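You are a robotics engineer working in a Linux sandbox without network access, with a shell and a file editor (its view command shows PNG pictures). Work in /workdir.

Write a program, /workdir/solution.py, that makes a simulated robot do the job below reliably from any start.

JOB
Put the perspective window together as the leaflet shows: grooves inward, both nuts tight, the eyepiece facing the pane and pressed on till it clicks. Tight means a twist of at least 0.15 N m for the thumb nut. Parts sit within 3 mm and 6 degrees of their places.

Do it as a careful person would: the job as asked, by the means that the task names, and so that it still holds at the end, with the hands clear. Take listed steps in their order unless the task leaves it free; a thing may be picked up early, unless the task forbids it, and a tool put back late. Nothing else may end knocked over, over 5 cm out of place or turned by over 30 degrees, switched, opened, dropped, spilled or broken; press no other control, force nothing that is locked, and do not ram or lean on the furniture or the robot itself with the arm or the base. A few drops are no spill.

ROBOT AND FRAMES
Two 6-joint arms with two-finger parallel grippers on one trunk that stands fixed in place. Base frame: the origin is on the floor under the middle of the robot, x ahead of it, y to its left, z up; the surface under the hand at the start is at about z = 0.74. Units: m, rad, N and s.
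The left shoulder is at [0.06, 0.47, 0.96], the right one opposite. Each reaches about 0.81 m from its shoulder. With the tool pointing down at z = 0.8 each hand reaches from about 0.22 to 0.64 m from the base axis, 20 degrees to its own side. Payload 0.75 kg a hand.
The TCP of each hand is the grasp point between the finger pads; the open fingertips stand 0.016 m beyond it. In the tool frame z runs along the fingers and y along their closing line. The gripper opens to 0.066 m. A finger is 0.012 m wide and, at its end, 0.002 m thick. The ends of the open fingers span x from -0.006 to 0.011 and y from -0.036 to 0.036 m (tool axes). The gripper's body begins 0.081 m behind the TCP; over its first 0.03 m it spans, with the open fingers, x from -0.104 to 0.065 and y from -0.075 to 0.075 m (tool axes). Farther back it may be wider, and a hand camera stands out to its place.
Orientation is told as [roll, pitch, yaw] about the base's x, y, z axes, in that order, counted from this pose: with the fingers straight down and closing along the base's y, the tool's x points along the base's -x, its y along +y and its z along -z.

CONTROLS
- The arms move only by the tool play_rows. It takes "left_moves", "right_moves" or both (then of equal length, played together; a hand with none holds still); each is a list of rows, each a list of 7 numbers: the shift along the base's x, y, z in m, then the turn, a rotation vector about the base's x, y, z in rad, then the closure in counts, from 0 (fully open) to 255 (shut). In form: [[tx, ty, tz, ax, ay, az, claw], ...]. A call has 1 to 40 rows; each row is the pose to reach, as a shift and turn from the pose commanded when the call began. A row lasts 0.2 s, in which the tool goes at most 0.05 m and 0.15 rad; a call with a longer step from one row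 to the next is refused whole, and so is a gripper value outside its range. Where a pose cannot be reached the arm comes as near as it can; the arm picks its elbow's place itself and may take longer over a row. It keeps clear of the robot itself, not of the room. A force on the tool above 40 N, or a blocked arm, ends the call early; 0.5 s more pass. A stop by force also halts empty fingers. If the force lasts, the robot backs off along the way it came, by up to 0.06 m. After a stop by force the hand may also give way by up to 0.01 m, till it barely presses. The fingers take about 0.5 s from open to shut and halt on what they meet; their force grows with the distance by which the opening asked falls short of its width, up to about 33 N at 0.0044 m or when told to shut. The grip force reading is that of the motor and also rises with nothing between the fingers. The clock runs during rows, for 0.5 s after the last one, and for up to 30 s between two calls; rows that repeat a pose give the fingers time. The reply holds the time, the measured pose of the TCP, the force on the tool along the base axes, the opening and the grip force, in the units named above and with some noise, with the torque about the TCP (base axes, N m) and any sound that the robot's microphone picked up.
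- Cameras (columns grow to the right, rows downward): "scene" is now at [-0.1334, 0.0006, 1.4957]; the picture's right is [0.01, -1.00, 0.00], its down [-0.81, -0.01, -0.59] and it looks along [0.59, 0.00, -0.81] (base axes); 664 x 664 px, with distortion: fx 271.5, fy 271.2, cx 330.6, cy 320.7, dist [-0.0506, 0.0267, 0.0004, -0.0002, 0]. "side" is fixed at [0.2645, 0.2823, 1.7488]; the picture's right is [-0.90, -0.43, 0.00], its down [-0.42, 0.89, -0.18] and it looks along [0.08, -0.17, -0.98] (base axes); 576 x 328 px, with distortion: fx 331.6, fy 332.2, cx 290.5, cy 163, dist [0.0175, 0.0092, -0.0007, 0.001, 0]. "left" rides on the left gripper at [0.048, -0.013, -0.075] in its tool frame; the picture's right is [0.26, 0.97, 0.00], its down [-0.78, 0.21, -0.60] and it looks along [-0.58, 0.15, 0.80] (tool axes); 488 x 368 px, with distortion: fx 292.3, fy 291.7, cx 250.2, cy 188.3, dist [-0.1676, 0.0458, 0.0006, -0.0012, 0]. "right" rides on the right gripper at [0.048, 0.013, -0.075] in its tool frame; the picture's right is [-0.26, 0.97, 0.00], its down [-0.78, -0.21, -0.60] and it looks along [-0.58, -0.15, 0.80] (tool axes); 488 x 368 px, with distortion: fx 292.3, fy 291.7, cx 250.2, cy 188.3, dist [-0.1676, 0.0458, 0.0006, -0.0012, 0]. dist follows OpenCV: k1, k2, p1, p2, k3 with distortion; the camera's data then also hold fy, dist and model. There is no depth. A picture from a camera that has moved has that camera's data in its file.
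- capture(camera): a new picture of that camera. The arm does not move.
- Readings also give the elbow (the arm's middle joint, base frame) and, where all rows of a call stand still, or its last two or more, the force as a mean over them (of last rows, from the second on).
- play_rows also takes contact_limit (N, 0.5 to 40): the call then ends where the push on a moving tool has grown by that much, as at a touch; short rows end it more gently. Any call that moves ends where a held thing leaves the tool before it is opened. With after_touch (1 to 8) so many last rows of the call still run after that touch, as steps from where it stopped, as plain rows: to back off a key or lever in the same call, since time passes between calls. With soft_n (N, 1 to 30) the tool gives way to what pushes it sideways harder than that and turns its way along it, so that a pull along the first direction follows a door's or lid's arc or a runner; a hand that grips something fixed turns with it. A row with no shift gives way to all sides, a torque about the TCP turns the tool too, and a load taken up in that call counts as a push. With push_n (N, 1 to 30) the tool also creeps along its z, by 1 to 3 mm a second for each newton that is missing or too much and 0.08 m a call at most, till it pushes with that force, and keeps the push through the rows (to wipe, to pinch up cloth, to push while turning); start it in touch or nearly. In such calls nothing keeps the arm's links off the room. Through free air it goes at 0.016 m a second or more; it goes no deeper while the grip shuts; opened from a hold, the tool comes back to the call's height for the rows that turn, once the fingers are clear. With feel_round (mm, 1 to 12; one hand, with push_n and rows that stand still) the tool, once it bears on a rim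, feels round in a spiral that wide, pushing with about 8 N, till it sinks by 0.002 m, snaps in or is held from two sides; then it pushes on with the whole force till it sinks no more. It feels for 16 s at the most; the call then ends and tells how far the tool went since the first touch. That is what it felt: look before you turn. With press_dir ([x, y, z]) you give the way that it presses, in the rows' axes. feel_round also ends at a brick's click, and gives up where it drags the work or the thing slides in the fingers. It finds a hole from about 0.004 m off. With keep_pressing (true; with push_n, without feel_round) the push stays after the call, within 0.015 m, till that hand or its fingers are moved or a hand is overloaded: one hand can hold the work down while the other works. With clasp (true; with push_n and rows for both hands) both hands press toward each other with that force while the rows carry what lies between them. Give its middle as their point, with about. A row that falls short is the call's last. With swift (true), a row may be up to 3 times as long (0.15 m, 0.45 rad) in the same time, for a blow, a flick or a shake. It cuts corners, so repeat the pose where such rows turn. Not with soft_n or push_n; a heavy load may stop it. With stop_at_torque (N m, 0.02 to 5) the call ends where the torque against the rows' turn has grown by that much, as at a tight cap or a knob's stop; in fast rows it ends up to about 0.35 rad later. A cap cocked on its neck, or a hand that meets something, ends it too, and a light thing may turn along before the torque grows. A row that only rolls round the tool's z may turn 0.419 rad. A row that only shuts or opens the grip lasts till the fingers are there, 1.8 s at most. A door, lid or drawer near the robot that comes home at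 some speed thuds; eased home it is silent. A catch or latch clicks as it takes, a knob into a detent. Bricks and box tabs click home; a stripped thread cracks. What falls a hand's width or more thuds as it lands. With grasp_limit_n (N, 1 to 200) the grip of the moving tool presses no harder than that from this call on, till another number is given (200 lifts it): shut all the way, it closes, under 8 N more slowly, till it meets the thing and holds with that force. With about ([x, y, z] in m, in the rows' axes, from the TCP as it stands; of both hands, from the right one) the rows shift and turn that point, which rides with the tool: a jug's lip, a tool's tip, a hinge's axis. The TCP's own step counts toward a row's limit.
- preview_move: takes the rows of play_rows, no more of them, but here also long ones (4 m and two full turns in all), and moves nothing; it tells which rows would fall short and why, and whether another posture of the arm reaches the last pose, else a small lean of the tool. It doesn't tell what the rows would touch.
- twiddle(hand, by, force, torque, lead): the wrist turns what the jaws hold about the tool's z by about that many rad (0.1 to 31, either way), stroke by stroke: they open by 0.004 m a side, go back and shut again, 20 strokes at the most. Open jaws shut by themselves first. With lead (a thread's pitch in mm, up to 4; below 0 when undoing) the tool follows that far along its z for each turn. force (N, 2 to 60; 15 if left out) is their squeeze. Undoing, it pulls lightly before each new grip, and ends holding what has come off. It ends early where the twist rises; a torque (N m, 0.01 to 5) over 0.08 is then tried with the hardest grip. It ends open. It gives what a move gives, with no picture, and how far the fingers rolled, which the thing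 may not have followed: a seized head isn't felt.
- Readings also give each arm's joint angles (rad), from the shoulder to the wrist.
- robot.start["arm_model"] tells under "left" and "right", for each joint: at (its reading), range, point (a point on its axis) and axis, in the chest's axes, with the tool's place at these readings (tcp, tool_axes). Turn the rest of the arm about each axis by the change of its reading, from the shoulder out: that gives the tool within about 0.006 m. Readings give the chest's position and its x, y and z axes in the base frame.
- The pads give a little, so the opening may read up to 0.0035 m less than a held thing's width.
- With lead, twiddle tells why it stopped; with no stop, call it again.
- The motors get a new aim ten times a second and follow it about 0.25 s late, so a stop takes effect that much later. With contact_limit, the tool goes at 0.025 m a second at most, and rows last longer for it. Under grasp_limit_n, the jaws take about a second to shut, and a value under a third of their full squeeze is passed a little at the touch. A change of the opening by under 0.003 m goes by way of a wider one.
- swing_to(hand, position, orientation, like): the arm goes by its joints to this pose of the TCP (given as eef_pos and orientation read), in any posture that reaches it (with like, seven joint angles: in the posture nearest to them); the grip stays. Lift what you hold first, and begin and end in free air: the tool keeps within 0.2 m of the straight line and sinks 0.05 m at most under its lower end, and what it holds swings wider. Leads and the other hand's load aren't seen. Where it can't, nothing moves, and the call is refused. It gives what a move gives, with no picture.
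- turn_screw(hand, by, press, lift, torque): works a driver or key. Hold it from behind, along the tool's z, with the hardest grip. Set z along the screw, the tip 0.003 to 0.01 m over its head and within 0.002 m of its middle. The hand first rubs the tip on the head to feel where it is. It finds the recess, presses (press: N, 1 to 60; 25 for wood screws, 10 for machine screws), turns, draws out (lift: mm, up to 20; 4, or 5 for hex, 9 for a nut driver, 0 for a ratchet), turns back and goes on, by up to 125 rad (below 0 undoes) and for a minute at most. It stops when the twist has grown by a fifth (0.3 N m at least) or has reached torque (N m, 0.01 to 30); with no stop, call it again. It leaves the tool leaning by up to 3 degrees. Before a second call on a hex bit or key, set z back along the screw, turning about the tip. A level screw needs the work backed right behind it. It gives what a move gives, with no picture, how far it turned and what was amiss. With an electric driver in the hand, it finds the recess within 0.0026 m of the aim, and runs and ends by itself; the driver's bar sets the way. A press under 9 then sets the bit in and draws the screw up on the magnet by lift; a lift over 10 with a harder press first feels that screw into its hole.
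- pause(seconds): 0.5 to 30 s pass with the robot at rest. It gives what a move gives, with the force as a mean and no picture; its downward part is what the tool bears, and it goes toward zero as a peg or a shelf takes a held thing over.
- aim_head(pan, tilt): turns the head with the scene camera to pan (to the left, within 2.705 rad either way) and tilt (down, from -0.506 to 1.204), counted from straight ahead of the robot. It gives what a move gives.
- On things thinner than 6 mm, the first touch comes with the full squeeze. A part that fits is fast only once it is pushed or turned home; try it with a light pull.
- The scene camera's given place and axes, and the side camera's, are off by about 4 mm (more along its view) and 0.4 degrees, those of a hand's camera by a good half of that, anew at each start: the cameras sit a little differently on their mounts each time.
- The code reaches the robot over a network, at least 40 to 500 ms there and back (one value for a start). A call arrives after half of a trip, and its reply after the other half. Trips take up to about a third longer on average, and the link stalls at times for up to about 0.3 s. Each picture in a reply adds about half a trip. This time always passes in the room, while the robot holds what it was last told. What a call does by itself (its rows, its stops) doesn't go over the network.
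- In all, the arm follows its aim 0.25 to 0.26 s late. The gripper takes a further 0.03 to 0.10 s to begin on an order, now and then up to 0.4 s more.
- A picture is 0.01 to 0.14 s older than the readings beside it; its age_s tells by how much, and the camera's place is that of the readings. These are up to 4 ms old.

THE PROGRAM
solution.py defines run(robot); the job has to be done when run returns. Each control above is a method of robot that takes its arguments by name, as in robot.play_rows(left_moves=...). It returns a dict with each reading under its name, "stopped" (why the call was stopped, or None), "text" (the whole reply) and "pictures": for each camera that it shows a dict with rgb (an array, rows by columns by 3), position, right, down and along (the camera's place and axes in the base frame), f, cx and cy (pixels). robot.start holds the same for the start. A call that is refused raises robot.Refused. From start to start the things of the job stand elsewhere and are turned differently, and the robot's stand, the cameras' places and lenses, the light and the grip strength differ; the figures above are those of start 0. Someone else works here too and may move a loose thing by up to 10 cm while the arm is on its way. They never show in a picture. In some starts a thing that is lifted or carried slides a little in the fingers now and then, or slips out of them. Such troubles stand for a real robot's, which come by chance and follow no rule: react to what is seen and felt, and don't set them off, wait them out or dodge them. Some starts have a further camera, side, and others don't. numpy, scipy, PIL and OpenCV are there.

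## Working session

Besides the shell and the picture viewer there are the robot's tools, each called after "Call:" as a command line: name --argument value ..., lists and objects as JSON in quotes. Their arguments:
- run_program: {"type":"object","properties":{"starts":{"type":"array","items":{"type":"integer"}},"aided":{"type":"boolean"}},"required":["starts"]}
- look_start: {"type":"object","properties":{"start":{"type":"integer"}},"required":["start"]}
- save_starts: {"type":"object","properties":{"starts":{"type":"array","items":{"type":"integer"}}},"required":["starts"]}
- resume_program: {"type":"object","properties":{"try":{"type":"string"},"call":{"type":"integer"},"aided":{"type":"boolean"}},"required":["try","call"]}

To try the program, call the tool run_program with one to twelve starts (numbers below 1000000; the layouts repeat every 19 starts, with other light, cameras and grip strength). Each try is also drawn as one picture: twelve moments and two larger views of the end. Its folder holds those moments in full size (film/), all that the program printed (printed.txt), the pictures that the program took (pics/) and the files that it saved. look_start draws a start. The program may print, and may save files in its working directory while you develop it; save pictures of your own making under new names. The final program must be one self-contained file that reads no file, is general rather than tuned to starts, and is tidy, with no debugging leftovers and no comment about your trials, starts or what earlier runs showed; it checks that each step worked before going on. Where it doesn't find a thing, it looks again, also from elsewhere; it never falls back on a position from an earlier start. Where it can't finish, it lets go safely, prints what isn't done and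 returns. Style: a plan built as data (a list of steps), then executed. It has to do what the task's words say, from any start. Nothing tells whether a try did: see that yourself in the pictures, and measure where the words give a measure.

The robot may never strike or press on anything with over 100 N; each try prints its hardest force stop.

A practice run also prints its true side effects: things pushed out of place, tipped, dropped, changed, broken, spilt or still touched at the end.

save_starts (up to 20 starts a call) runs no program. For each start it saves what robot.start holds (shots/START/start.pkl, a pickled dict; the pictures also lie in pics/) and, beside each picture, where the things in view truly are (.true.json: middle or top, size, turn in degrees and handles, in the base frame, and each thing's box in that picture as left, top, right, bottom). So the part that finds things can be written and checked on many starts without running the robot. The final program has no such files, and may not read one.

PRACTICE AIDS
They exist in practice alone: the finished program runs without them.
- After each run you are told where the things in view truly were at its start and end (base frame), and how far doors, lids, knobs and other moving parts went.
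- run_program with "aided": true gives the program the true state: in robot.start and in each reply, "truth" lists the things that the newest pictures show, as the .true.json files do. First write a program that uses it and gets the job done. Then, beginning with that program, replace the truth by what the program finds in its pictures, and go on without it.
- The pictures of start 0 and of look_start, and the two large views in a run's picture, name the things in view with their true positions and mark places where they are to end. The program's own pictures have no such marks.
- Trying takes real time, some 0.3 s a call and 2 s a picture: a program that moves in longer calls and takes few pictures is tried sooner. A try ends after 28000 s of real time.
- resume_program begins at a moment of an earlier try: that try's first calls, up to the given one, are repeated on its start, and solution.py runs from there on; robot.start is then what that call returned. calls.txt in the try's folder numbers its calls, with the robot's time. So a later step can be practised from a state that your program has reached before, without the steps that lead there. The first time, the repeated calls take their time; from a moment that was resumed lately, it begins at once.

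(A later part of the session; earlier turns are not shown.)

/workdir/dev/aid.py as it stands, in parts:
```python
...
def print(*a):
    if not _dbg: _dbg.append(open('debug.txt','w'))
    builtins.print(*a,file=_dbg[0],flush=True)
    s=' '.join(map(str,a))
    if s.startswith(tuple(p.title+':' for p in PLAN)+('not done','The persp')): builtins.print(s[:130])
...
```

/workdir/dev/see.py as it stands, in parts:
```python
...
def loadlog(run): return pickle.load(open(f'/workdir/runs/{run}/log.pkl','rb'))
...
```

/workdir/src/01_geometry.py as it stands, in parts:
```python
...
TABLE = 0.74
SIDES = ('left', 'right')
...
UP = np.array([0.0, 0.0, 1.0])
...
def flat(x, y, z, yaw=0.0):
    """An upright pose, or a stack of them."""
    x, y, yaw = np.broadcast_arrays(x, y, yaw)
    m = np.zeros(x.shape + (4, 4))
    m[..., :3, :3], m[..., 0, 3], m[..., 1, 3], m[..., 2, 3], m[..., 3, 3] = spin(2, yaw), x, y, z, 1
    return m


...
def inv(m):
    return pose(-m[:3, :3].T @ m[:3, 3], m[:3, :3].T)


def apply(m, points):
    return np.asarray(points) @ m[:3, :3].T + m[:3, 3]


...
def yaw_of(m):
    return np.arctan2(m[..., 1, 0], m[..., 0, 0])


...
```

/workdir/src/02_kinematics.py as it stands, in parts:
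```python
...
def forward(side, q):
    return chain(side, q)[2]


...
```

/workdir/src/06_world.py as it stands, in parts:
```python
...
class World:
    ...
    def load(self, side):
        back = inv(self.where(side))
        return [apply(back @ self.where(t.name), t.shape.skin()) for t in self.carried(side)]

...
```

View /tmp/m.png

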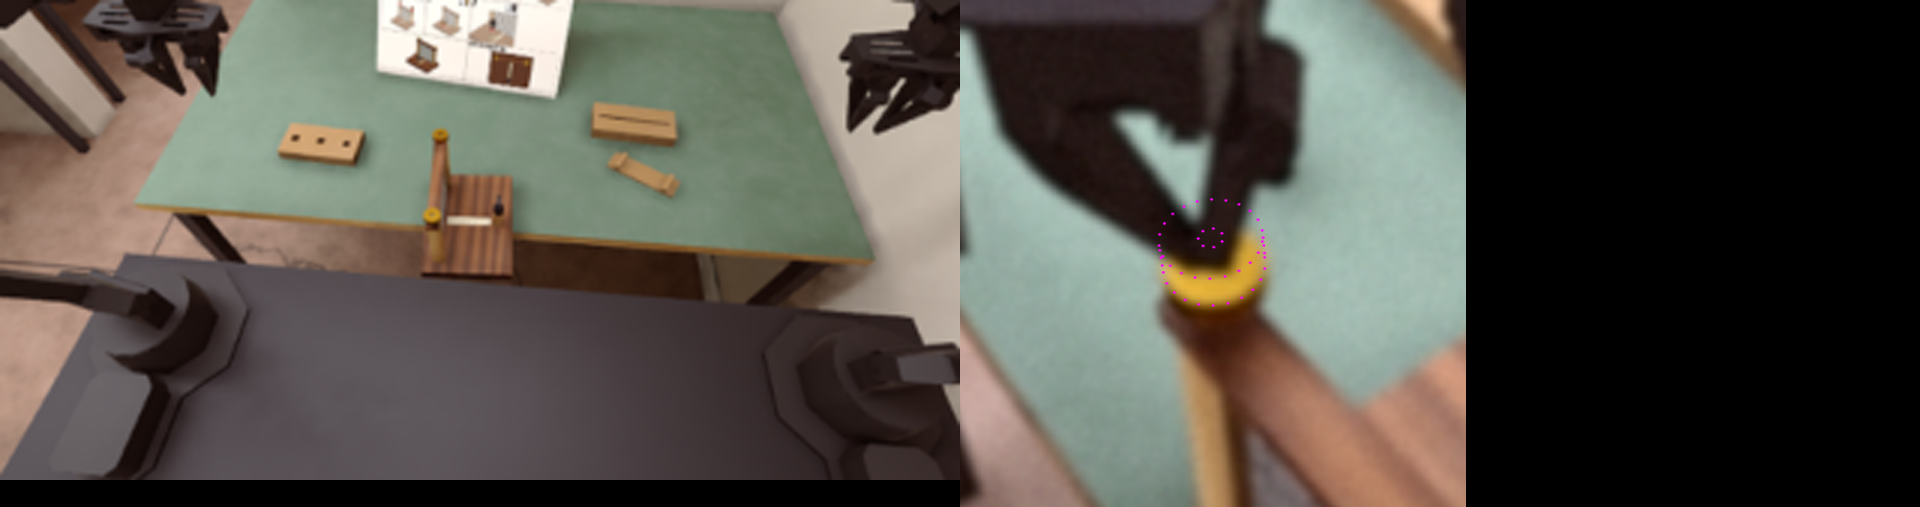

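```bash
cd /workdir && cat > dev/pinch.py <<'E'
from dev.nutfit import *
from dev.calls import load
np.set_printoptions(precision=0,suppress=True,linewidth=220)
def tb(e):
    for t in e.get('truth') or []:
        if t['name']=='window base': return flat(*t['centre'][:2],TABLE,np.radians(t['yaw']))
def p3(m): return np.r_[m[:2,3]*1000,np.degrees(yaw_of(m))]
for run in sys.argv[1:]:
    L=loadlog(run); C=load(run); groups=[]
    for i,c in enumerate(C):
        if c['kw'].get('clasp'):
            if groups and groups[-1][-1]==i-1: groups[-1].append(i)
            else: groups.append([i])
    for g in groups:
        t0,t1=C[g[0]]['r']['t'],C[g[-1]]['r']['t']
        e0=[e for e in L if e['t']<t0 and tb(e) is not None][-1]; e1=[e for e in L if e['t']>t1 and tb(e) is not None]
        if not e1: continue
        a,b=tb(e0),tb(e1[0]); off={s:e0['before']['x'][6*k:6*k+6] for k,s in enumerate(SIDES)}
        tools=lambda c:[forward(s,c['rd'][s]+off[s]) for s in SIDES]
        tips=lambda c,m:np.concatenate([apply(inv(m),apply(T,0.016*UP))*1000 for T in tools(c)])
        print(run[4:],p3(a),'->',p3(b),'tips',tips(C[g[0]],a),'->',tips(C[g[-1]],b),'lean',np.array([np.arccos(-T[2,2])*100 for T in tools(C[g[0]])]),len(g),'STOP' if C[g[-1]]['r']['stopped'] else '')
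E
python dev/pinch.py $(ls runs | grep 033)
```

```text
start100 [459. 129. -16.] -> [433. 105.  -1.] tips [ 71.  86.  13.  78. -78.   8.] -> [ 74.  82.  16.  80. -82.   5.] lean [15. 53.] 2 STOP
start100 [433. 105.  -1.] -> [386.  59.  50.] tips [ 73.  84.  15.  78. -80.  13.] -> [ 74.  85.  13.  76. -84.  15.] lean [14. 54.] 4 STOP
start103 [ 488.    1. -170.] -> [422.  14. 164.] tips [-78. -82.  16. -77.  80.  18.] -> [-71. -83.  15. -63.  82.  13.] lean [35. 35.] 2 STOP
start103 [422.  14. 164.] -> [376.  29. 127.] tips [ 74. -84.  14.  74.  79.  12.] -> [ 78. -84.  15.  73.  83.  12.] lean [14. 34.] 2 
start103 [376.  29. 127.] -> [358.  27. 109.] tips [ 109.    1.   13. -109.    2.   14.] -> [ 114.    2.   11. -107.    3.   15.] lean [13. 15.] 2 STOP
start103 [358.  27. 109.] -> [353.  28. 105.] tips [ 112.   -1.   13. -107.    0.   15.] -> [ 113.    0.   13. -107.    2.   15.] lean [13. 14.] 2 STOP
start104 [489. -27. -79.] -> [426.   2. -87.] tips [-113.    4.   16.  105.    5.   17.] -> [-118.   -5.   11.  104.    2.   17.] lean [14. 15.] 2 STOP
start104 [426.   2. -87.] -> [332.  26. -97.] tips [-115.    2.   14.  104.    4.   16.] -> [-113.   21.   12.  105.   47.   15.] lean [14. 15.] 3 
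start106 [ 446.  -15. -179.] -> [ 376.   -4. -177.] tips [-79. -76.  17. -78.  87.  13.] -> [-64. -82.  10. -62.  84.  12.] lean [35. 34.] 2 STOP
start106 [ 375.   -2. -176.] -> [ 360.  -44. -179.] tips [ -1. -80.  15.  -1.  85.  15.] -> [-12. -86.  15.  -2.  81.  12.] lean [14. 35.] 4 
start107 [ 526.  -10. -179.] -> [435. -24. 129.] tips [ -2. -82.  16.  -2.  80.  17.] -> [  4. -81.  18.   8.  85.  12.] lean [35. 35.] 2 STOP
start107 [435. -24. 129.] -> [332. -44.  81.] tips [ 109.    3.   14. -110.    4.   14.] -> [ 110.    8.   15. -110.    6.   15.] lean [14. 15.] 4 STOP
start95 [512.  25.  81.] -> [435.  58. 100.] tips [ 106.   -7.   18. -110.   -6.   17.] -> [ 106.    1.   16. -112.   -1.   17.] lean [15. 14.] 2 STOP
start96 [484. -31.  68.] -> [293. -20.  94.] tips [ 108.  -11.   17. -115.   -8.   15.] -> [ 100.  -51.   16. -118.  -40.   12.] lean [36. 14.] 3 
start97 [596. -76. -20.] -> [602. -60. -27.] tips [-66.  82.  16. -65. -80.  15.] -> [-187. -108.   15. -154.  -96.   16.] lean [75. 34.] 4 
start98 [444.  99. -83.] -> [413.  92. -31.] tips [-109.  -61.   13.  112.  -54.   16.] -> [-86. -58.  12. 140. -58.  18.] lean [13. 34.] 4 
start98 [413.  92. -31.] -> [387.  63.  -1.] tips [ -7.  83.  11.  -4. -81.  10.] -> [ 26.  85.  12.  58. -82.  10.] lean [14. 33.] 4 
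start98 [387.  63.  -1.] -> [401.  61.   9.] tips [ 70.  84.  15.  76. -81.  11.] -> [ 70.  84.  17.  82. -89.   4.] lean [14. 54.] 2 STOP
start98 [401.  61.   9.] -> [400.  63.   9.] tips [ 71.  84.  14.  74. -81.  13.] -> [ 70.  84.  15.  81. -87.   6.] lean [14. 54.] 2 STOP
start98 [400.  63.   9.] -> [366.  51.  30.] tips [ 70.  84.  14.  75. -81.  14.] -> [106.  74.  14. 117. -94.   9.] lean [14. 54.] 4 
start99 [521. -43. 123.] -> [422. -38.  85.] tips [  97.   -2.   11. -119.   -1.   15.] -> [ 107.   -2.   11. -110.   31.   10.] lean [33. 35.] 3 STOP
```

```bash
cd /workdir && grep -h "clasp" runs/033_start{100,103,104,106,95,97,98}/debug.txt | sed "s/play_rows {'clasp': True, 'push_n': 5}//" | cut -c1-330 | head -44; grep -h "felt" runs/033_start{97,104,96}/debug.txt
```

```text
   [172.1]  stopped: None | 
   [175.5]  stopped: stopped in row 14 (left hand): the arm was blocked (hand on something outside); the commanded pose is now the measured one | stops so far: 1
   [237.7]  stopped: None | stops so far: 1
   [241.9]  stopped: None | stops so far: 1
   [244.2]  stopped: None | stops so far: 1
   [245.6]  stopped: stopped in row 4 (right hand): the arm was blocked (hand on something outside); the commanded pose is now the measured one | stops so far: 2
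   [129.2]  stopped: None | 
   [133.7]  stopped: stopped in row 19 (left hand): the arm was blocked (hand on something outside); the commanded pose is now the measured one | stops so far: 1
   [235.9]  stopped: None | stops so far: 1
   [239.6]  stopped: None | stops so far: 1
   [338.4]  stopped: None | stops so far: 1
   [341.9]  stopped: stopped in row 14 (right hand): the arm was blocked (hand on something outside); the commanded pose is now the measured one | stops so far: 2
   [403.2]  stopped: None | stops so far: 2
   [406.1]  stopped: stopped in row 11 (right hand): the arm was blocked (hand on something outside); the commanded pose is now the measured one | stops so far: 3
   [114.8]  stopped: None | 
   [118.7]  stopped: stopped in row 17 (right hand): the arm was blocked (hand on something outside); the commanded pose is now the measured one | stops so far: 1
   [175.0]  stopped: None | stops so far: 1
   [177.8]  stopped: None | stops so far: 1
   [179.9]  stopped: None | stops so far: 1
   [127.7]  stopped: None | 
   [131.9]  stopped: stopped in row 17 (right hand): the arm was blocked (hand on something outside); the commanded pose is now the measured one | stops so far: 1
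   [289.8]  stopped: None | stops so far: 1
   [292.1]  stopped: None | stops so far: 1
   [293.8]  stopped: None | stops so far: 1
   [295.5]  stopped: None | stops so far: 1
   [207.9]  stopped: None | 
   [211.9]  stopped: stopped in row 18 (right hand): the arm was blocked (hand on something outside); the commanded pose is now the measured one | stops so far: 1
   [140.4]  stopped: None | 
   [148.4]  stopped: None | the right wrist leant on something, up to 19 N
   [150.5]  stopped: None | the right wrist leant on something, up to 19 N
   [153.3]  stopped: None | the right wrist leant on something, up to 4 N
   [82.0]  stopped: None | 
   [85.8]  stopped: None | 
   [87.6]  stopped: None | 
   [89.4]  stopped: None | 
   [144.2]  stopped: None | 
   [147.6]  stopped: None | 
   [149.6]  stopped: None | 
   [151.4]  stopped: None | 
   [215.2]  stopped: None | 
   [217.1]  stopped: stopped in row 6 (right hand): the force on the tool passed its limit at 40 N (the readings are from after the stop); the commanded pose is now the measured one | stops so far: 1, the hardest at 40 N
   [279.7]  stopped: None | stops so far: 1, the hardest at 40 N
   [281.0]  stopped: stopped in row 3 (right hand): the force on the tool passed its limit at 40 N (the readings are from after the stop); the commanded pose is now the measured one | stops so far: 2, the hardest at 40 N
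   [343.3]  stopped: None | stops so far: 2, the hardest at 40 N
   felt [603.5 -77.9] -20 [-182.1   20.9 1536.3] [755.6 755.3]
   felt [457.    5.6] 78 [  -5.    16.8 -182.6] [750.2 749.5]
   felt [397.2   8.2] 81 [   2.3  -42.4 -231.3] [746.7 748.2]
   felt [493.1 -22.3] -79 [ -72.6 -121.2 -197.9] [755.7 757.2]
   felt [428.5   7.9] -87 [-21.1 -67.3 -59.6] [753.9 755.5]
   felt [392.6  19.9] -87 [ -6.6 -32.4 -47.8] [751.6 755.4]
   felt [366.2  26.2] -90 [ 1.2 -6.2  4.1] [751.5 755.2]
   felt [491.4 -37.5] 67 [-47.1 144.4 397.4] [757.5 755.2]
   felt [383.5 -24.3] 92 [  1.2  43.5 -43.1] [755.6 752.6]
   felt [339.2 -25.8] 91 [  0.7  -0.8 -21.4] [755.7 752.6]
```

```bash
cd /workdir && python - <<'E'
from dev.nutfit import *
from dev.calls import load,sag
np.set_printoptions(precision=0,suppress=True,linewidth=220)
for run,ts in (('033_start104',(114.8,118.7,175,177.8,179.9)),('033_start103',(338.4,341.9)),('033_start98',(215.2,217.1))):
  for c in load(run):
    r=c['r']
    if any(abs(r['t']-t)<.06 for t in ts) and c['kw'].get('clasp'):
        print(run,r['t'],len(c['kw']['left_moves']),'last',np.array(c['kw']['left_moves'][-1][:6])*1000,np.array(c['kw']['right_moves'][-1][:6])*1000)
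        for s in SIDES: print('    ',s,np.array(r[s+'_eef_pos'])*1000,np.array(r[s+'_orientation'])*1000,'F',np.array(r[s+'_force']),'q',c['rd'][s]*1000)
c=[c for c in load('033_start104') if abs(c['r']['t']-118.7)<.06][0]; print(c['r']['text'][:1500])
E
```

```text
033_start104 114.8 6 last [0. 0. 0. 0. 0. 0.] [0. 0. 0. 0. 0. 0.]
     left [471.  71. 775.] [  -5. -211. -722.] F [-14.  16.   8.] q [-772.  855. 1204.    7.  872.  -54.]
     right [ 514. -140.  772.] [   5. -133.  616.] F [-10. -13.   4.] q [ 628.  871. 1174.    4.  963.    9.]
033_start104 118.7 20 last [-112.   50.    0.    0.    0.  -91.] [-153.   45.    0.    0.   -0.  265.]
     left [414. 106. 770.] [  17. -189. -728.] F [-10.   9.   4.] q [-812.  686. 1561.   50.  708. -121.]
     right [ 434. -111.  772.] [ -19. -115.  728.] F [-6. -6.  2.] q [ 775.  746. 1424.  -32.  858.   67.]
033_start104 175.0 6 last [0. 0. 0. 0. 0. 0.] [0. 0. 0. 0. 0. 0.]
     left [422. 105. 773.] [  -5. -208. -735.] F [-10.  13.   6.] q [-793.  686. 1550.   11.  698.  -65.]
     right [ 436. -112.  770.] [   6. -127.  754.] F [ -8. -13.   7.] q [ 760.  745. 1433.    7.  837.    1.]
033_start104 177.8 11 last [-62.  17.   0.   0.  -0. -69.] [-74.  17.   0.  -0.  -0. 132.]
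     left [386. 117. 771.] [   7. -206. -752.] F [ 1. 18.  6.] q [-834.  609. 1715.   41.  614. -114.]
     right [ 399. -100.  770.] [ -14. -124.  808.] F [  2. -22.   8.] q [ 837.  699. 1524.  -25.  795.   46.]
033_start104 179.9 7 last [-28.   5.   0.   0.   0. -36.] [-38.   5.   0.   0.   0.  64.]
     left [366. 124. 771.] [  10. -203. -778.] F [12. 11.  5.] q [-859.  567. 1800.   49.  574. -120.]
     right [367. -93. 770.] [ -15. -117.  866.] F [ 10. -16.  10.] q [ 894.  662. 1599.  -26.  764.   47.]
033_start103 338.4 6 last [0. 0. 0. 0. 0. 0.] [0. 0. 0. 0. 0. 0.]
     left [312. 117. 772.] [ -45. -141. -882.] F [-11.  14.  11.] q [-933.  522. 1874.  -67.  603.    4.]
     right [440. -56. 770.] [ -56. -167.  858.] F [ -5. -12.   2.] q [ 848.  853. 1221.  -69.  901.   33.]
033_start103 341.9 16 last [ 8. 43.  0. -0.  0. 76.] [-117.    1.    0.    0.   -0.  180.]
     left [322. 136. 770.] [ -39. -131. -833.] F [-1.  2.  0.] q [-892.  510. 1907.  -56.  592.  -13.]
     right [389. -71. 771.] [ -82. -161.  906.] F [-5. -7.  1.] q [ 913.  722. 1483. -118.  779.   91.]
033_start98 215.2 6 last [0. 0. 0. 0. 0. 0.] [0. 0. 0. 0. 0. 0.]
     left [460. 139. 773.] [   5. -181. -665.] F [-9. 12.  5.] q [-695.  712. 1493.   15.  756.  -41.]
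     right [461. -25. 768.] [  -2. -562.  826.] F [ -9. -14.   3.] q [ 840.  807. 1438.  -29.  335.   39.]
033_start98 217.1 13 last [-21.  24.   0.   0.  -0.  11.] [ 64.  51.   0.   0.  -0. -21.]
     left [459. 149. 775.] [   9. -182. -656.] F [-8.  7.  2.] q [-684.  689. 1532.   21.  739.  -43.]
     right [496. -20. 760.] [  -3. -537.  796.] F [10.  9. -5.] q [ 805.  909. 1242.  -17.  453.   23.]
t: 118.7
left_eef_pos: [0.4141, 0.1061, 0.7698]
left_orientation: [0.017, -0.189, -0.728]
left_force: [-9.9, 9.4, 3.6]
left_torque: [-0.01, 0.06, 0.0]
left_width: 0.0
left_gripper_force: 26.2
left_joint angles: [0.813, 0.689, 0.0, 1.557, -0.052, 0.709, 0.122]
left_elbow: [0.2231, 0.2981, 1.154]
right_eef_pos: [0.4337, -0.111, 0.7718]
right_orientation: [-0.019, -0.115, 0.728]
right_force: [-5.8, -5.5, 1.5]
right_torque: [0.05, -0.09, -0.07]
right_width: 0.0
right_gripper_force: 26.1
right_joint angles: [0.775, 0.747, 0.0, 1.422, -0.031, 0.859, 0.066]
right_elbow: [0.2369, -0.297, 1.14]
left joints allow a turn about the tool's z of: [3.142, -2.967]
right joints allow a turn about the tool's z of: [2.967, -3.142]
chest position: [-0.0002, 0.0001, 0.96]
chest axes: [[1.0, 0.0, 0.0], [0.0, 1.0, 0.0], [0.0, 0.0, 1.0]]
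head pan, tilt: [0.07, 0.735]
stops so far: 1
stopped in row 17 (right hand): the arm was blocked (hand on something outside); the commanded pose is now the measured one
```

```bash
cd /workdir && grep -A62 "checkpoint 2" runs/033_start103/debug.txt | cut -c1-150 | head -64;  grep -A22 "checkpoint 2" runs/033_start104/debug.txt | cut -c1-150 | head -22
```

```text
== checkpoint 2 call 153 t 425.2
carry upright 2 left 0.04 [-0.1  0.  -1. ]
upright 2:0.97/0 base:0.95/1 [-2.5 -1.9 16.1] [-110.9  113.     1.3] [0.3 0.2 0.3 1.9 3.1 3.9]
     at [-0.8 -2.4 13.1] [-114.1  111.3    0.8] 
     at [-0.8 -2.1 12.9] [-115.9  115.4    1.9] 
     at [-0.9 -1.2 12.9] [-112.3  117.4    5.8] 
     at [-0.2 -0.1 12.6] [-109.5  115.4    6.2] 
     at [-0.1  1.7 12.6] [-105.4  115.3    3.3] 
     at [ 2.5  0.8 21.2] [-0.3 -7.6 -1.1] 
   MOVED upright 2 [-15.7  -0.5   4.6  -2.2 168.7   2.3] 0.59 0.78
upright 2:0.78/6 base:0.95/0 [-14.4  -2.6  19.8] [-120.1  251.    -8.6] [ 3.3  0.3 11.1  2.8 43.4  4.5]
upright 2:0.69/3 base:0.89/2 [-14.   -3.4  15.4] [-123.4  243.8   -7.4] [ 1.6  0.2  0.4  2.2 16.8  4.4]
upright 2:0.69/3 base:0.84/1 [-14.3  -3.   16.3] [-123.4  246.3   -7.8] [ 1.6  0.3  0.4  2.2 16.7  4.5]
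stand the first upright in the base: the upright 2 and the base are not seen well enough
** stand the first upright in the base False base [353.  28.] 105 est [ 2.7  2.4 -5. ] real 702 cpu 105
== checkpoint 2 call 195 t 543.0
upright 2:0.72/3 base:0.93/0 [-3.7  1.8 18. ] [114.6 117.   -0.3] [0.3 0.2 0.2 1.6 2.6 3.6]
upright 2:0.73/4 base:0.94/0 [-2.   2.5 18.1] [117.2 111.   -2.2] [0.2 0.2 0.2 1.5 2.5 3.5]
     at [-2.4  0.5 14.5] [108.3 114.5   0.3] 
     at [-1.7  0.1 13.1] [112.7 116.9  -4.2] 
     at [-1.  -2.1 12.5] [105.6 116.2  -0. ] 
     at [ 1.2 -2.4 12.1] [105.  109.9  -2.1] 
     at [ 2.5 -4.1 11.9] [ 97.6 106.4  -5.3] 
     at [ 0.3 -4.  14.2] [-1.  12.1  7.6] 
upright 2:0.69/15 base:0.93/0 [ 7.6 -3.5 17. ] [  3.5 -61.8   5. ] [ 1.5  0.3  0.7  2.3 11.4  4.2]
   MOVED upright 2 [  1.3   0.1  -1.2   0.7 -23.8   0.9] 0.57 0.65
upright 2:0.65/0 base:0.80/7 [ 9.1 -3.4 16. ] [  3.3 -89.9   4.1] [ 1.4  0.3  0.4  2.6 12.2  4.5]
upright 2:0.62/1 base:0.89/1 [ 8.9 -3.1 16. ] [  5.  -86.2   4.2] [ 1.1  0.3  0.4  2.3 10.4  4.4]
stand the first upright in the base: the upright 2 and the base are not seen well enough
** stand the first upright in the base False base [353.  28.] 105 est [ 2.5  2.3 -3.6] real 842 cpu 123
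== checkpoint 2 call 238 t 641.9
   MOVED upright 2 [ 2.2  0.2 -2.9  0.2  1.   0. ] 0.71 0.83
upright 2:0.78/1 base:0.89/0 [-5.  -2.6 18.9] [-114.8  108.9   -2.9] [0.2 0.2 0.2 1.5 2.4 3.5]
upright 2:0.74/0 base:0.88/0 [-2.7 -1.1 17.2] [-110.4  113.3   -1.6] [0.2 0.2 0.2 1.5 2.4 3.4]
     at [-3.2 -1.9 15.2] [-112.6  117.9    1.1] 
     at [-1.4 -1.7 13.2] [-114.9  118.1    7.7] 
     at [ 0.4  0.2 12.4] [-112.4  112.1    0.3] 
     at [ 1.7  2.5 10.9] [-105.3  107.    -4. ] 
     at [4.5 6.4 6.8] [ 1.3 -9.3 -5.6] 
upright 2:0.73/1 base:0.89/0 [0.7 0.4 6.3] [-2.5 -5.7 23.1] [0.4 0.2 0.2 1.5 3.1 3.6]
   ends [0.9 0.3 6.3 0.9 0.3 6.3]
     at [1.1 0.4 1.1] [ 0.4 -3.7 -0.1] 
     at [1.3 0.5 0.3] [ 0.5  1.3 -0.1] 
     at [2.  0.  5.6] [ 0.3 -3.8  0.5] 
stand the first upright in the base: the upright 2 did not go home
** stand the first upright in the base False base [349.  29.] 103 est [1.9 2.6 1.4] real 968 cpu 133
not done 2 t 743.4
== checkpoint 2 call 80 t 199.3
carry upright 1 left 0.03 [ 0.  0. -1.]
upright 1:0.87/0 base:- [ 1.7 -1.3 15.2] [-112.1 -112.7    1.8] [1.1 0.6 0.6 3.3 3.  5.4]
upright 1:0.78/1 base:- [ 1.8 -1.5 15.9] [-110.9 -111.8    1.9] [1.1 0.6 0.6 3.1 3.  5.5]
upright 1:0.81/1 base:- [ 2.  -1.6 16.3] [-111.2 -111.8    2.3] [1.1 0.7 0.5 3.  2.9 5.5]
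stand the first upright in the base: the upright 1 and the base are not seen well enough
** stand the first upright in the base False base [332.  26.] -97 est [ -6.4   1.5 -34.8] real 428 cpu 71
== checkpoint 2 call 111 t 282.6
upright 1:0.71/0 base:0.93/0 [-1.7  1.8 17.1] [111.  113.4  -1.7] [0.2 0.3 0.3 2.9 1.9 3.3]
     at [-1.9  2.8 12.7] [118.1 111.8   3.5] 
     at [-0.4  0.6 12.3] [112.  111.    8.1] 
     at [ 1.8 -0.4 11.8] [110.2 106.9  -3.3] 
     at [ 4.8 -4.4 10.2] [108.7 104.8   2.3] 
     at [ 5.8 -9.3  3.8] [-5.1  7.5 -6. ] 
upright 1:0.68/2 base:0.92/0 [ 2.2 -3.8  2.3] [ 22.2   4.9 -14. ] [ 0.3  1.5  0.6 10.9  2.6  4.2]
upright 1:0.91/13 base:0.89/3 [1.3 0.6 1.6] [ 57.1   9.2 -10.3] [0.3 0.2 0.4 3.2 2.5 3.7]
   ends [1.3 0.7 2.  1.3 0.7 2. ]
     at [ 1.4 -0.2 -0.6] [ 2.6 -1.9 -3.8] 
     at [-0.1  0.2 -1.1] [ 2.6  3.4 -0.8] 
     at [ 0.   0.3 -0.8] [ 2.5  1.2 -2.8] 
   sits upright 1:0.93/0 base:0.88/0 [-0.1 -0.2  0.3  2.2 -9.7 -2.3]
** stand the first upright in the base True base [329.  22.] -97 est [-3.7 -3.4 21.5] first upright [-0.3 -0.9  0. ] 0 real 569 cpu 90
```

```bash
cd /workdir; ls; wc -l src/*.py
```

```text
bak
dev
pics
runs
shots
solution.py
src
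start0
   130 src/01_geometry.py
    68 src/02_kinematics.py
   126 src/03_shape.py
   113 src/04_parts.py
   133 src/05_view.py
   226 src/06_world.py
   183 src/07_arm.py
   115 src/08_search.py
   246 src/09_job.py
   178 src/10_hands.py
   240 src/11_fitting.py
   218 src/12_layout.py
   121 src/13_plan.py
  2097 total
```

```bash
cd /workdir; cat src/01_geometry.py src/02_kinematics.py src/04_parts.py
```

```text
"""Puts the perspective window together.

Every picture is matched against edge models of the parts. One Kalman filter holds the
poses of the parts together with each arm's joint offsets and camera mount, so the hands
are steered by where they truly are and not by where they are read.
"""
import functools
import itertools
from collections import Counter
from dataclasses import dataclass

import cv2
import numpy as np
from scipy.spatial import ConvexHull
from scipy.spatial.distance import cdist
from scipy.spatial.transform import Rotation

TABLE = 0.74
SIDES = ('left', 'right')
MATE = {'left': 'right', 'right': 'left'}
UP = np.array([0.0, 0.0, 1.0])
FINGERS_DOWN = np.diag([-1.0, 1.0, -1.0])


class Trouble(Exception):
    """A step did not work out."""


# ---------------------------------------------------------------- poses

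def rot(vector):
    return cv2.Rodrigues(np.array(vector, float))[0]


def rotvec(matrix):
    return Rotation.from_matrix(matrix[:3, :3]).as_rotvec()


def pose(place=(0, 0, 0), axes=None):
    m = np.eye(4)
    m[:3, 3] = place
    if axes is not None:
        m[:3, :3] = axes
    return m


def spin(axis, angle):
    i, j = (axis + 1) % 3, (axis + 2) % 3
    m = np.zeros(np.shape(angle) + (3, 3))
    m[..., axis, axis] = 1
    m[..., i, i] = m[..., j, j] = np.cos(angle)
    m[..., j, i] = np.sin(angle)
    m[..., i, j] = -np.sin(angle)
    return m


def flat(x, y, z, yaw=0.0):
    """An upright pose, or a stack of them."""
    x, y, yaw = np.broadcast_arrays(x, y, yaw)
    m = np.zeros(x.shape + (4, 4))
    m[..., :3, :3], m[..., 0, 3], m[..., 1, 3], m[..., 2, 3], m[..., 3, 3] = spin(2, yaw), x, y, z, 1
    return m


def turned(count, period=2 * np.pi):
    return flat(0, 0, 0, np.arange(count) * period / count)


def inv(m):
    return pose(-m[:3, :3].T @ m[:3, 3], m[:3, :3].T)


def apply(m, points):
    return np.asarray(points) @ m[:3, :3].T + m[:3, 3]


def apply_each(poses, points):
    return points @ poses[..., :3, :3].swapaxes(-1, -2) + poses[..., None, :3, 3]


def nudge(six):
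    return pose(six[:3], rot(six[3:]))


def between(a, b):
    """Shift and turn that lead from pose a to pose b, in the axes of a."""
    m = inv(a) @ b
    return np.r_[m[:3, 3], rotvec(m)]


def blend(a, b, share):
    return a @ nudge(between(a, b) * share)


def raised(m, height):
    return pose((0, 0, height)) @ m


def adjoint(m):
    axes, out = m[:3, :3], np.zeros((6, 6))
    out[:3, :3] = out[3:, 3:] = axes
    out[:3, 3:] = np.cross(m[:3, 3], axes.T).T
    return out


def yaw_of(m):
    return np.arctan2(m[..., 1, 0], m[..., 0, 0])


def bearing(way):
    return np.arctan2(way[..., 1], way[..., 0])


def wrap(angle, period=2 * np.pi):
    return (angle + period / 2) % period - period / 2


def norm(v):
    return np.linalg.norm(v, axis=-1)


def grid(*ranges):
    return np.stack(np.meshgrid(*(np.arange(*r) for r in ranges)), -1).reshape(-1, len(ranges))


def tool_axes(yaw, lean=0.0):
    """Fingers down, leaning by `lean` toward the direction `yaw` and closing across it."""
    return spin(2, yaw) @ spin(1, -lean) @ FINGERS_DOWN


# ---------------------------------------------------------------- the arms' build

UPPER_ARM, FOREARM, HAND = 0.30585, 0.3000, 0.19975
CRANK = 0.1985
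SHOULDER = {'left': np.array([0.06, 0.47, 0.96]), 'right': np.array([0.06, -0.47, 0.96])}
LENS = {'left': (0.048, -0.013, -0.075), 'right': (0.048, 0.013, -0.075)}
JOINT_LOW = np.array([-2.2, -1.5, 0.42, -2.6, 0.25, -2.95])
JOINT_HIGH = np.array([2.2, 1.15, 2.85, 2.6, 2.12, 2.95])
FLANGE = np.array([[0.0, 0, 1], [0, 1, 0], [-1, 0, 0]])
OPEN = 0.066


def chain(side, q):
    """Elbow, wrist, tool pose and the six joint axes; q may be a stack of postures."""
    q = np.asarray(q)
    waist = spin(2, q[..., 0])
    upper = waist @ spin(1, q[..., 1] + CRANK - np.pi / 2)
    fore = upper @ spin(1, q[..., 2] - CRANK)
    rolled = fore @ spin(0, q[..., 3])
    bent = rolled @ spin(1, q[..., 4])
    elbow = SHOULDER[side] + upper[..., 0] * UPPER_ARM
    wrist = elbow + fore[..., 0] * FOREARM
    tool = np.zeros(q.shape[:-1] + (4, 4))
    tool[..., :3, :3] = bent @ spin(0, q[..., 5]) @ FLANGE
    tool[..., :3, 3] = wrist + bent[..., 0] * HAND
    tool[..., 3, 3] = 1
    axes = (waist[..., 2], waist[..., 1], waist[..., 1], fore[..., 0], rolled[..., 1], bent[..., 0])
    return elbow, wrist, tool, axes


def forward(side, q):
    return chain(side, q)[2]


def joint_twists(side, q):
    elbow, wrist, _, axes = chain(side, q)
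    points = (SHOULDER[side], SHOULDER[side], elbow, wrist, wrist, wrist)
    return np.vstack([np.cross(points, axes).T, np.transpose(axes)])


def solve(side, tool):
    """The elbow-up posture for a tool pose, or for a stack of them."""
    w = tool[..., :3, 3] - tool[..., :3, 2] * HAND - SHOULDER[side]
    cos = (np.sum(w * w, -1) - UPPER_ARM ** 2 - FOREARM ** 2) / (2 * UPPER_ARM * FOREARM)
    bend = np.arccos(np.clip(cos, -1, 1))
    waist = np.arctan2(w[..., 1], w[..., 0])
    rise = (np.arctan2(w[..., 2], norm(w[..., :2]))
            + np.arctan2(FOREARM * np.sin(bend), UPPER_ARM + FOREARM * np.cos(bend)))
    m = spin(1, rise - bend) @ spin(2, -waist) @ tool[..., :3, :3]
    roll = np.arctan2(m[..., 1, 2], -m[..., 2, 2])
    pitch = np.arccos(np.clip(m[..., 0, 2], -1, 1))
    m = spin(1, -pitch) @ spin(0, -roll) @ m
    return np.stack([waist, np.pi / 2 - rise - CRANK, bend + CRANK, roll, pitch,
                     np.arctan2(m[..., 2, 1], m[..., 1, 1])], -1)


def slack(q):
    """How far a posture is from the nearest joint limit; negative when out of reach."""
    return np.minimum(q - JOINT_LOW, JOINT_HIGH - q).min(-1)


def strain(q):
    """A cost that grows as a posture nears its limits, and is infinite beyond them."""
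    gaps = np.minimum(q - JOINT_LOW, JOINT_HIGH - q)
    cost = np.sum((1 - gaps / [0.3, 0.3, 0.5, 0.3, 0.35, 0.3]).clip(0) ** 2, -1) + 0.1 * q[..., 3] ** 2 + 0.02 * q[..., 5] ** 2
    return np.where(gaps.min(-1) > 0, cost, np.inf)


BASE_TOP, MORTISE_X, MORTISE_Y, SIGHT_Y = 0.022, 0.076, 0.048, -0.052
TENON, UPRIGHT_TOP, STUD_TOP, STUD_X = 0.014, 0.134, 0.155, -0.003
STUD_SPREAD = MORTISE_X - STUD_X
PANE_HEIGHT, RAIL_THICK, NUT_HEIGHT, POST_TOP, PIN_TOP = 0.119, 0.010, 0.014, 0.048, 0.058


def base_shape():
    s = Shape().box(span(0.105), span(0.078), (0, BASE_TOP))
    s.rect(span(0.008), span(0.040), BASE_TOP + 0.0002, dark=-1)
    s.rect(span(0.00525), span(0.00525, SIGHT_Y), BASE_TOP, 0.0015, 1)
    for x in span(MORTISE_X):
        s.rect(span(0.00675, x), span(0.00675, MORTISE_Y), BASE_TOP, 0.0015, 1)
    return s


def upright_shape():
    """The groove is in the face toward +x."""
    s = Shape().block(span(0.01), span(0.01), (TENON, UPRIGHT_TOP)).box(span(0.0065), span(0.0065), (0, TENON), 0.002)
    s.rect(span(0.01), span(0.01), TENON, 0.002)
    top = ((0.01, 0.004), (0.01, 0.01), (-0.01, 0.01), (-0.01, -0.01), (0.01, -0.01), (0.01, -0.004), (0.003, -0.004), (0.003, 0.004))
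    s.loop([(x, y, UPRIGHT_TOP) for x, y in top], 0.0015)
    for sign in (1, -1):
        s.line((0.01, sign * 0.0023, TENON), (0.01, sign * 0.0023, UPRIGHT_TOP - 0.008), darker=(0, -sign, 0))
        for x in span(0.01):
            s.line((x, sign * 0.01, TENON), (x, sign * 0.01, UPRIGHT_TOP))
    return s.rod((STUD_X, 0, UPRIGHT_TOP), 0.0029, STUD_TOP - UPRIGHT_TOP, count=10, rims=(1,))


def pane_shape():
    s = Shape(0.006).box(span(0.0725), span(0.002), (0, PANE_HEIGHT))
    for k in range(-3, 4):
        s.bar((0.02 * k, 0, 0.001), (0.02 * k, 0, PANE_HEIGHT - 0.001), (0.0006, 0.0021, 0))
    for z in PANE_HEIGHT / 2 + 0.02 * np.arange(-2, 3):
        s.bar((-0.07, 0, z), (0.07, 0, z), (0, 0.0021, 0.0006))
    return s


def rail_shape():
    s = Shape().box(span(0.092), span(0.01), (0, RAIL_THICK), 0.0025)
    for x in span(MORTISE_X - STUD_X):
        s.ring((x, 0, RAIL_THICK), 0.00375, count=14, dark=1)
    return s


def rest_shape():
    s = Shape().box(span(0.07), span(0.022), (0, 0.004))
    for x in span(0.05):
        s.box(span(0.005, x), span(0.022), (0.004, 0.014))
    return s


def post_shape():
    s = Shape(0.0015).box(span(0.008), span(0.008), (TENON, POST_TOP)).box(span(0.005), span(0.005), (0, TENON))
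    return s.rod((0, 0, POST_TOP), 0.004, 0.009, count=16)


def eyepiece_shape():
    """The disc faces along y."""
    return Shape().rod((0, 0, 0), 0.009, 0.013, count=30).rod((0, -0.003, 0.026), 0.014, 0.006, axis=1, count=44)


def nut_shape():
    s = Shape().rod((0, 0, 0.004), 0.0125, NUT_HEIGHT - 0.004, count=44).block(span(0.006), span(0.006), (0, 0.004))
    return s.ring((0, 0, NUT_HEIGHT), 0.003, count=14, dark=1)


def leaflet_shape():
    """A board that leans back from its foot toward +y."""
    s = Shape()
    for k in range(9):
        s.block(span(0.21), (0.015 * k, 0.015 * k + 0.02), (0.03 * k, 0.03 * k + 0.03))
    return s


SHAPES = {'leaflet': leaflet_shape(), 'base': base_shape(), 'upright': upright_shape(), 'pane': pane_shape(), 'rail': rail_shape(),
          'nut': nut_shape(), 'post': post_shape(), 'eyepiece': eyepiece_shape(), 'rail rest': rest_shape(),
          'upright holder': Shape().box(span(0.08), span(0.04), (0, 0.022)).rect(span(0.00675, 0.055), span(0.00675), 0.022, 0.0015, 1),
          'pane holder': Shape().box(span(0.085), span(0.04), (0, 0.026))}


def finger_shape(sign):
    s = Shape()
    for sections in ((((-0.0055, 0.0075), (0, 0.003), 0.0165), ((-0.021, 0.02), (0.003, 0.024), -0.036)),
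                     (((-0.02, 0.023), (0.004, 0.028), -0.034), ((-0.024, 0.027), (0.007, 0.031), -0.043),
                      ((-0.024, 0.021), (0.003, 0.031), -0.072))):
        s.hull([(x, sign * y, z) for xs, ys, z in sections for x in xs for y in ys])
    return s


FINGERS = {sign: finger_shape(sign) for sign in (1, -1)}
PALM = (Shape().block(span(0.024), span(0.079), (-0.098, -0.072)).block((-0.11, -0.02), span(0.032), (-0.14, -0.088))
        .block(span(0.03), span(0.03), (-0.23, -0.098)).block((0.02, 0.06), span(0.026), (-0.096, -0.074)))
TRUNK = Shape().block((-0.3, 0.182), span(0.6), (0.78, 0.832))
for middle in span(0.47):
    TRUNK.block(span(0.085, 0.06), span(0.085, middle), (0.832, 0.93))


def hand_shapes(width, whole):
    """What of a hand can cover things in a picture, with poses in the tool's frame."""
    return [(shape, pose((0, sign * width / 2, 0))) for sign, shape in FINGERS.items()] + [(PALM, np.eye(4))] * whole


def hand_balls(width):
    """Balls that fill a hand: rows of centre and radius in the tool's frame."""
    balls = [(x, y, -0.085, 0.017) for x in span(0.012) for y in np.linspace(-0.066, 0.066, 7)]
    balls += [(0.048, y, -0.085, 0.015) for y in span(0.013)] + [(-0.082, y, -0.11, 0.028) for y in span(0.012)]
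    balls += [(-0.045, 0, -0.122, 0.03), (0, 0, -0.122, 0.032), (0, 0, -0.16, 0.036)]
    for z, half, thick in ((0.015, 0.007, 0.003), (0.007, 0.007, 0.006), (-0.002, 0.008, 0.009), (-0.014, 0.01, 0.014),
                           (-0.028, 0.013, 0.022), (-0.043, 0.014, 0.03), (-0.06, 0.011, 0.03)):
        balls += [(x, y, z, thick / 2) for x in span(half, 0.002) for y in span((width + thick) / 2)]
    return np.array(balls)
```

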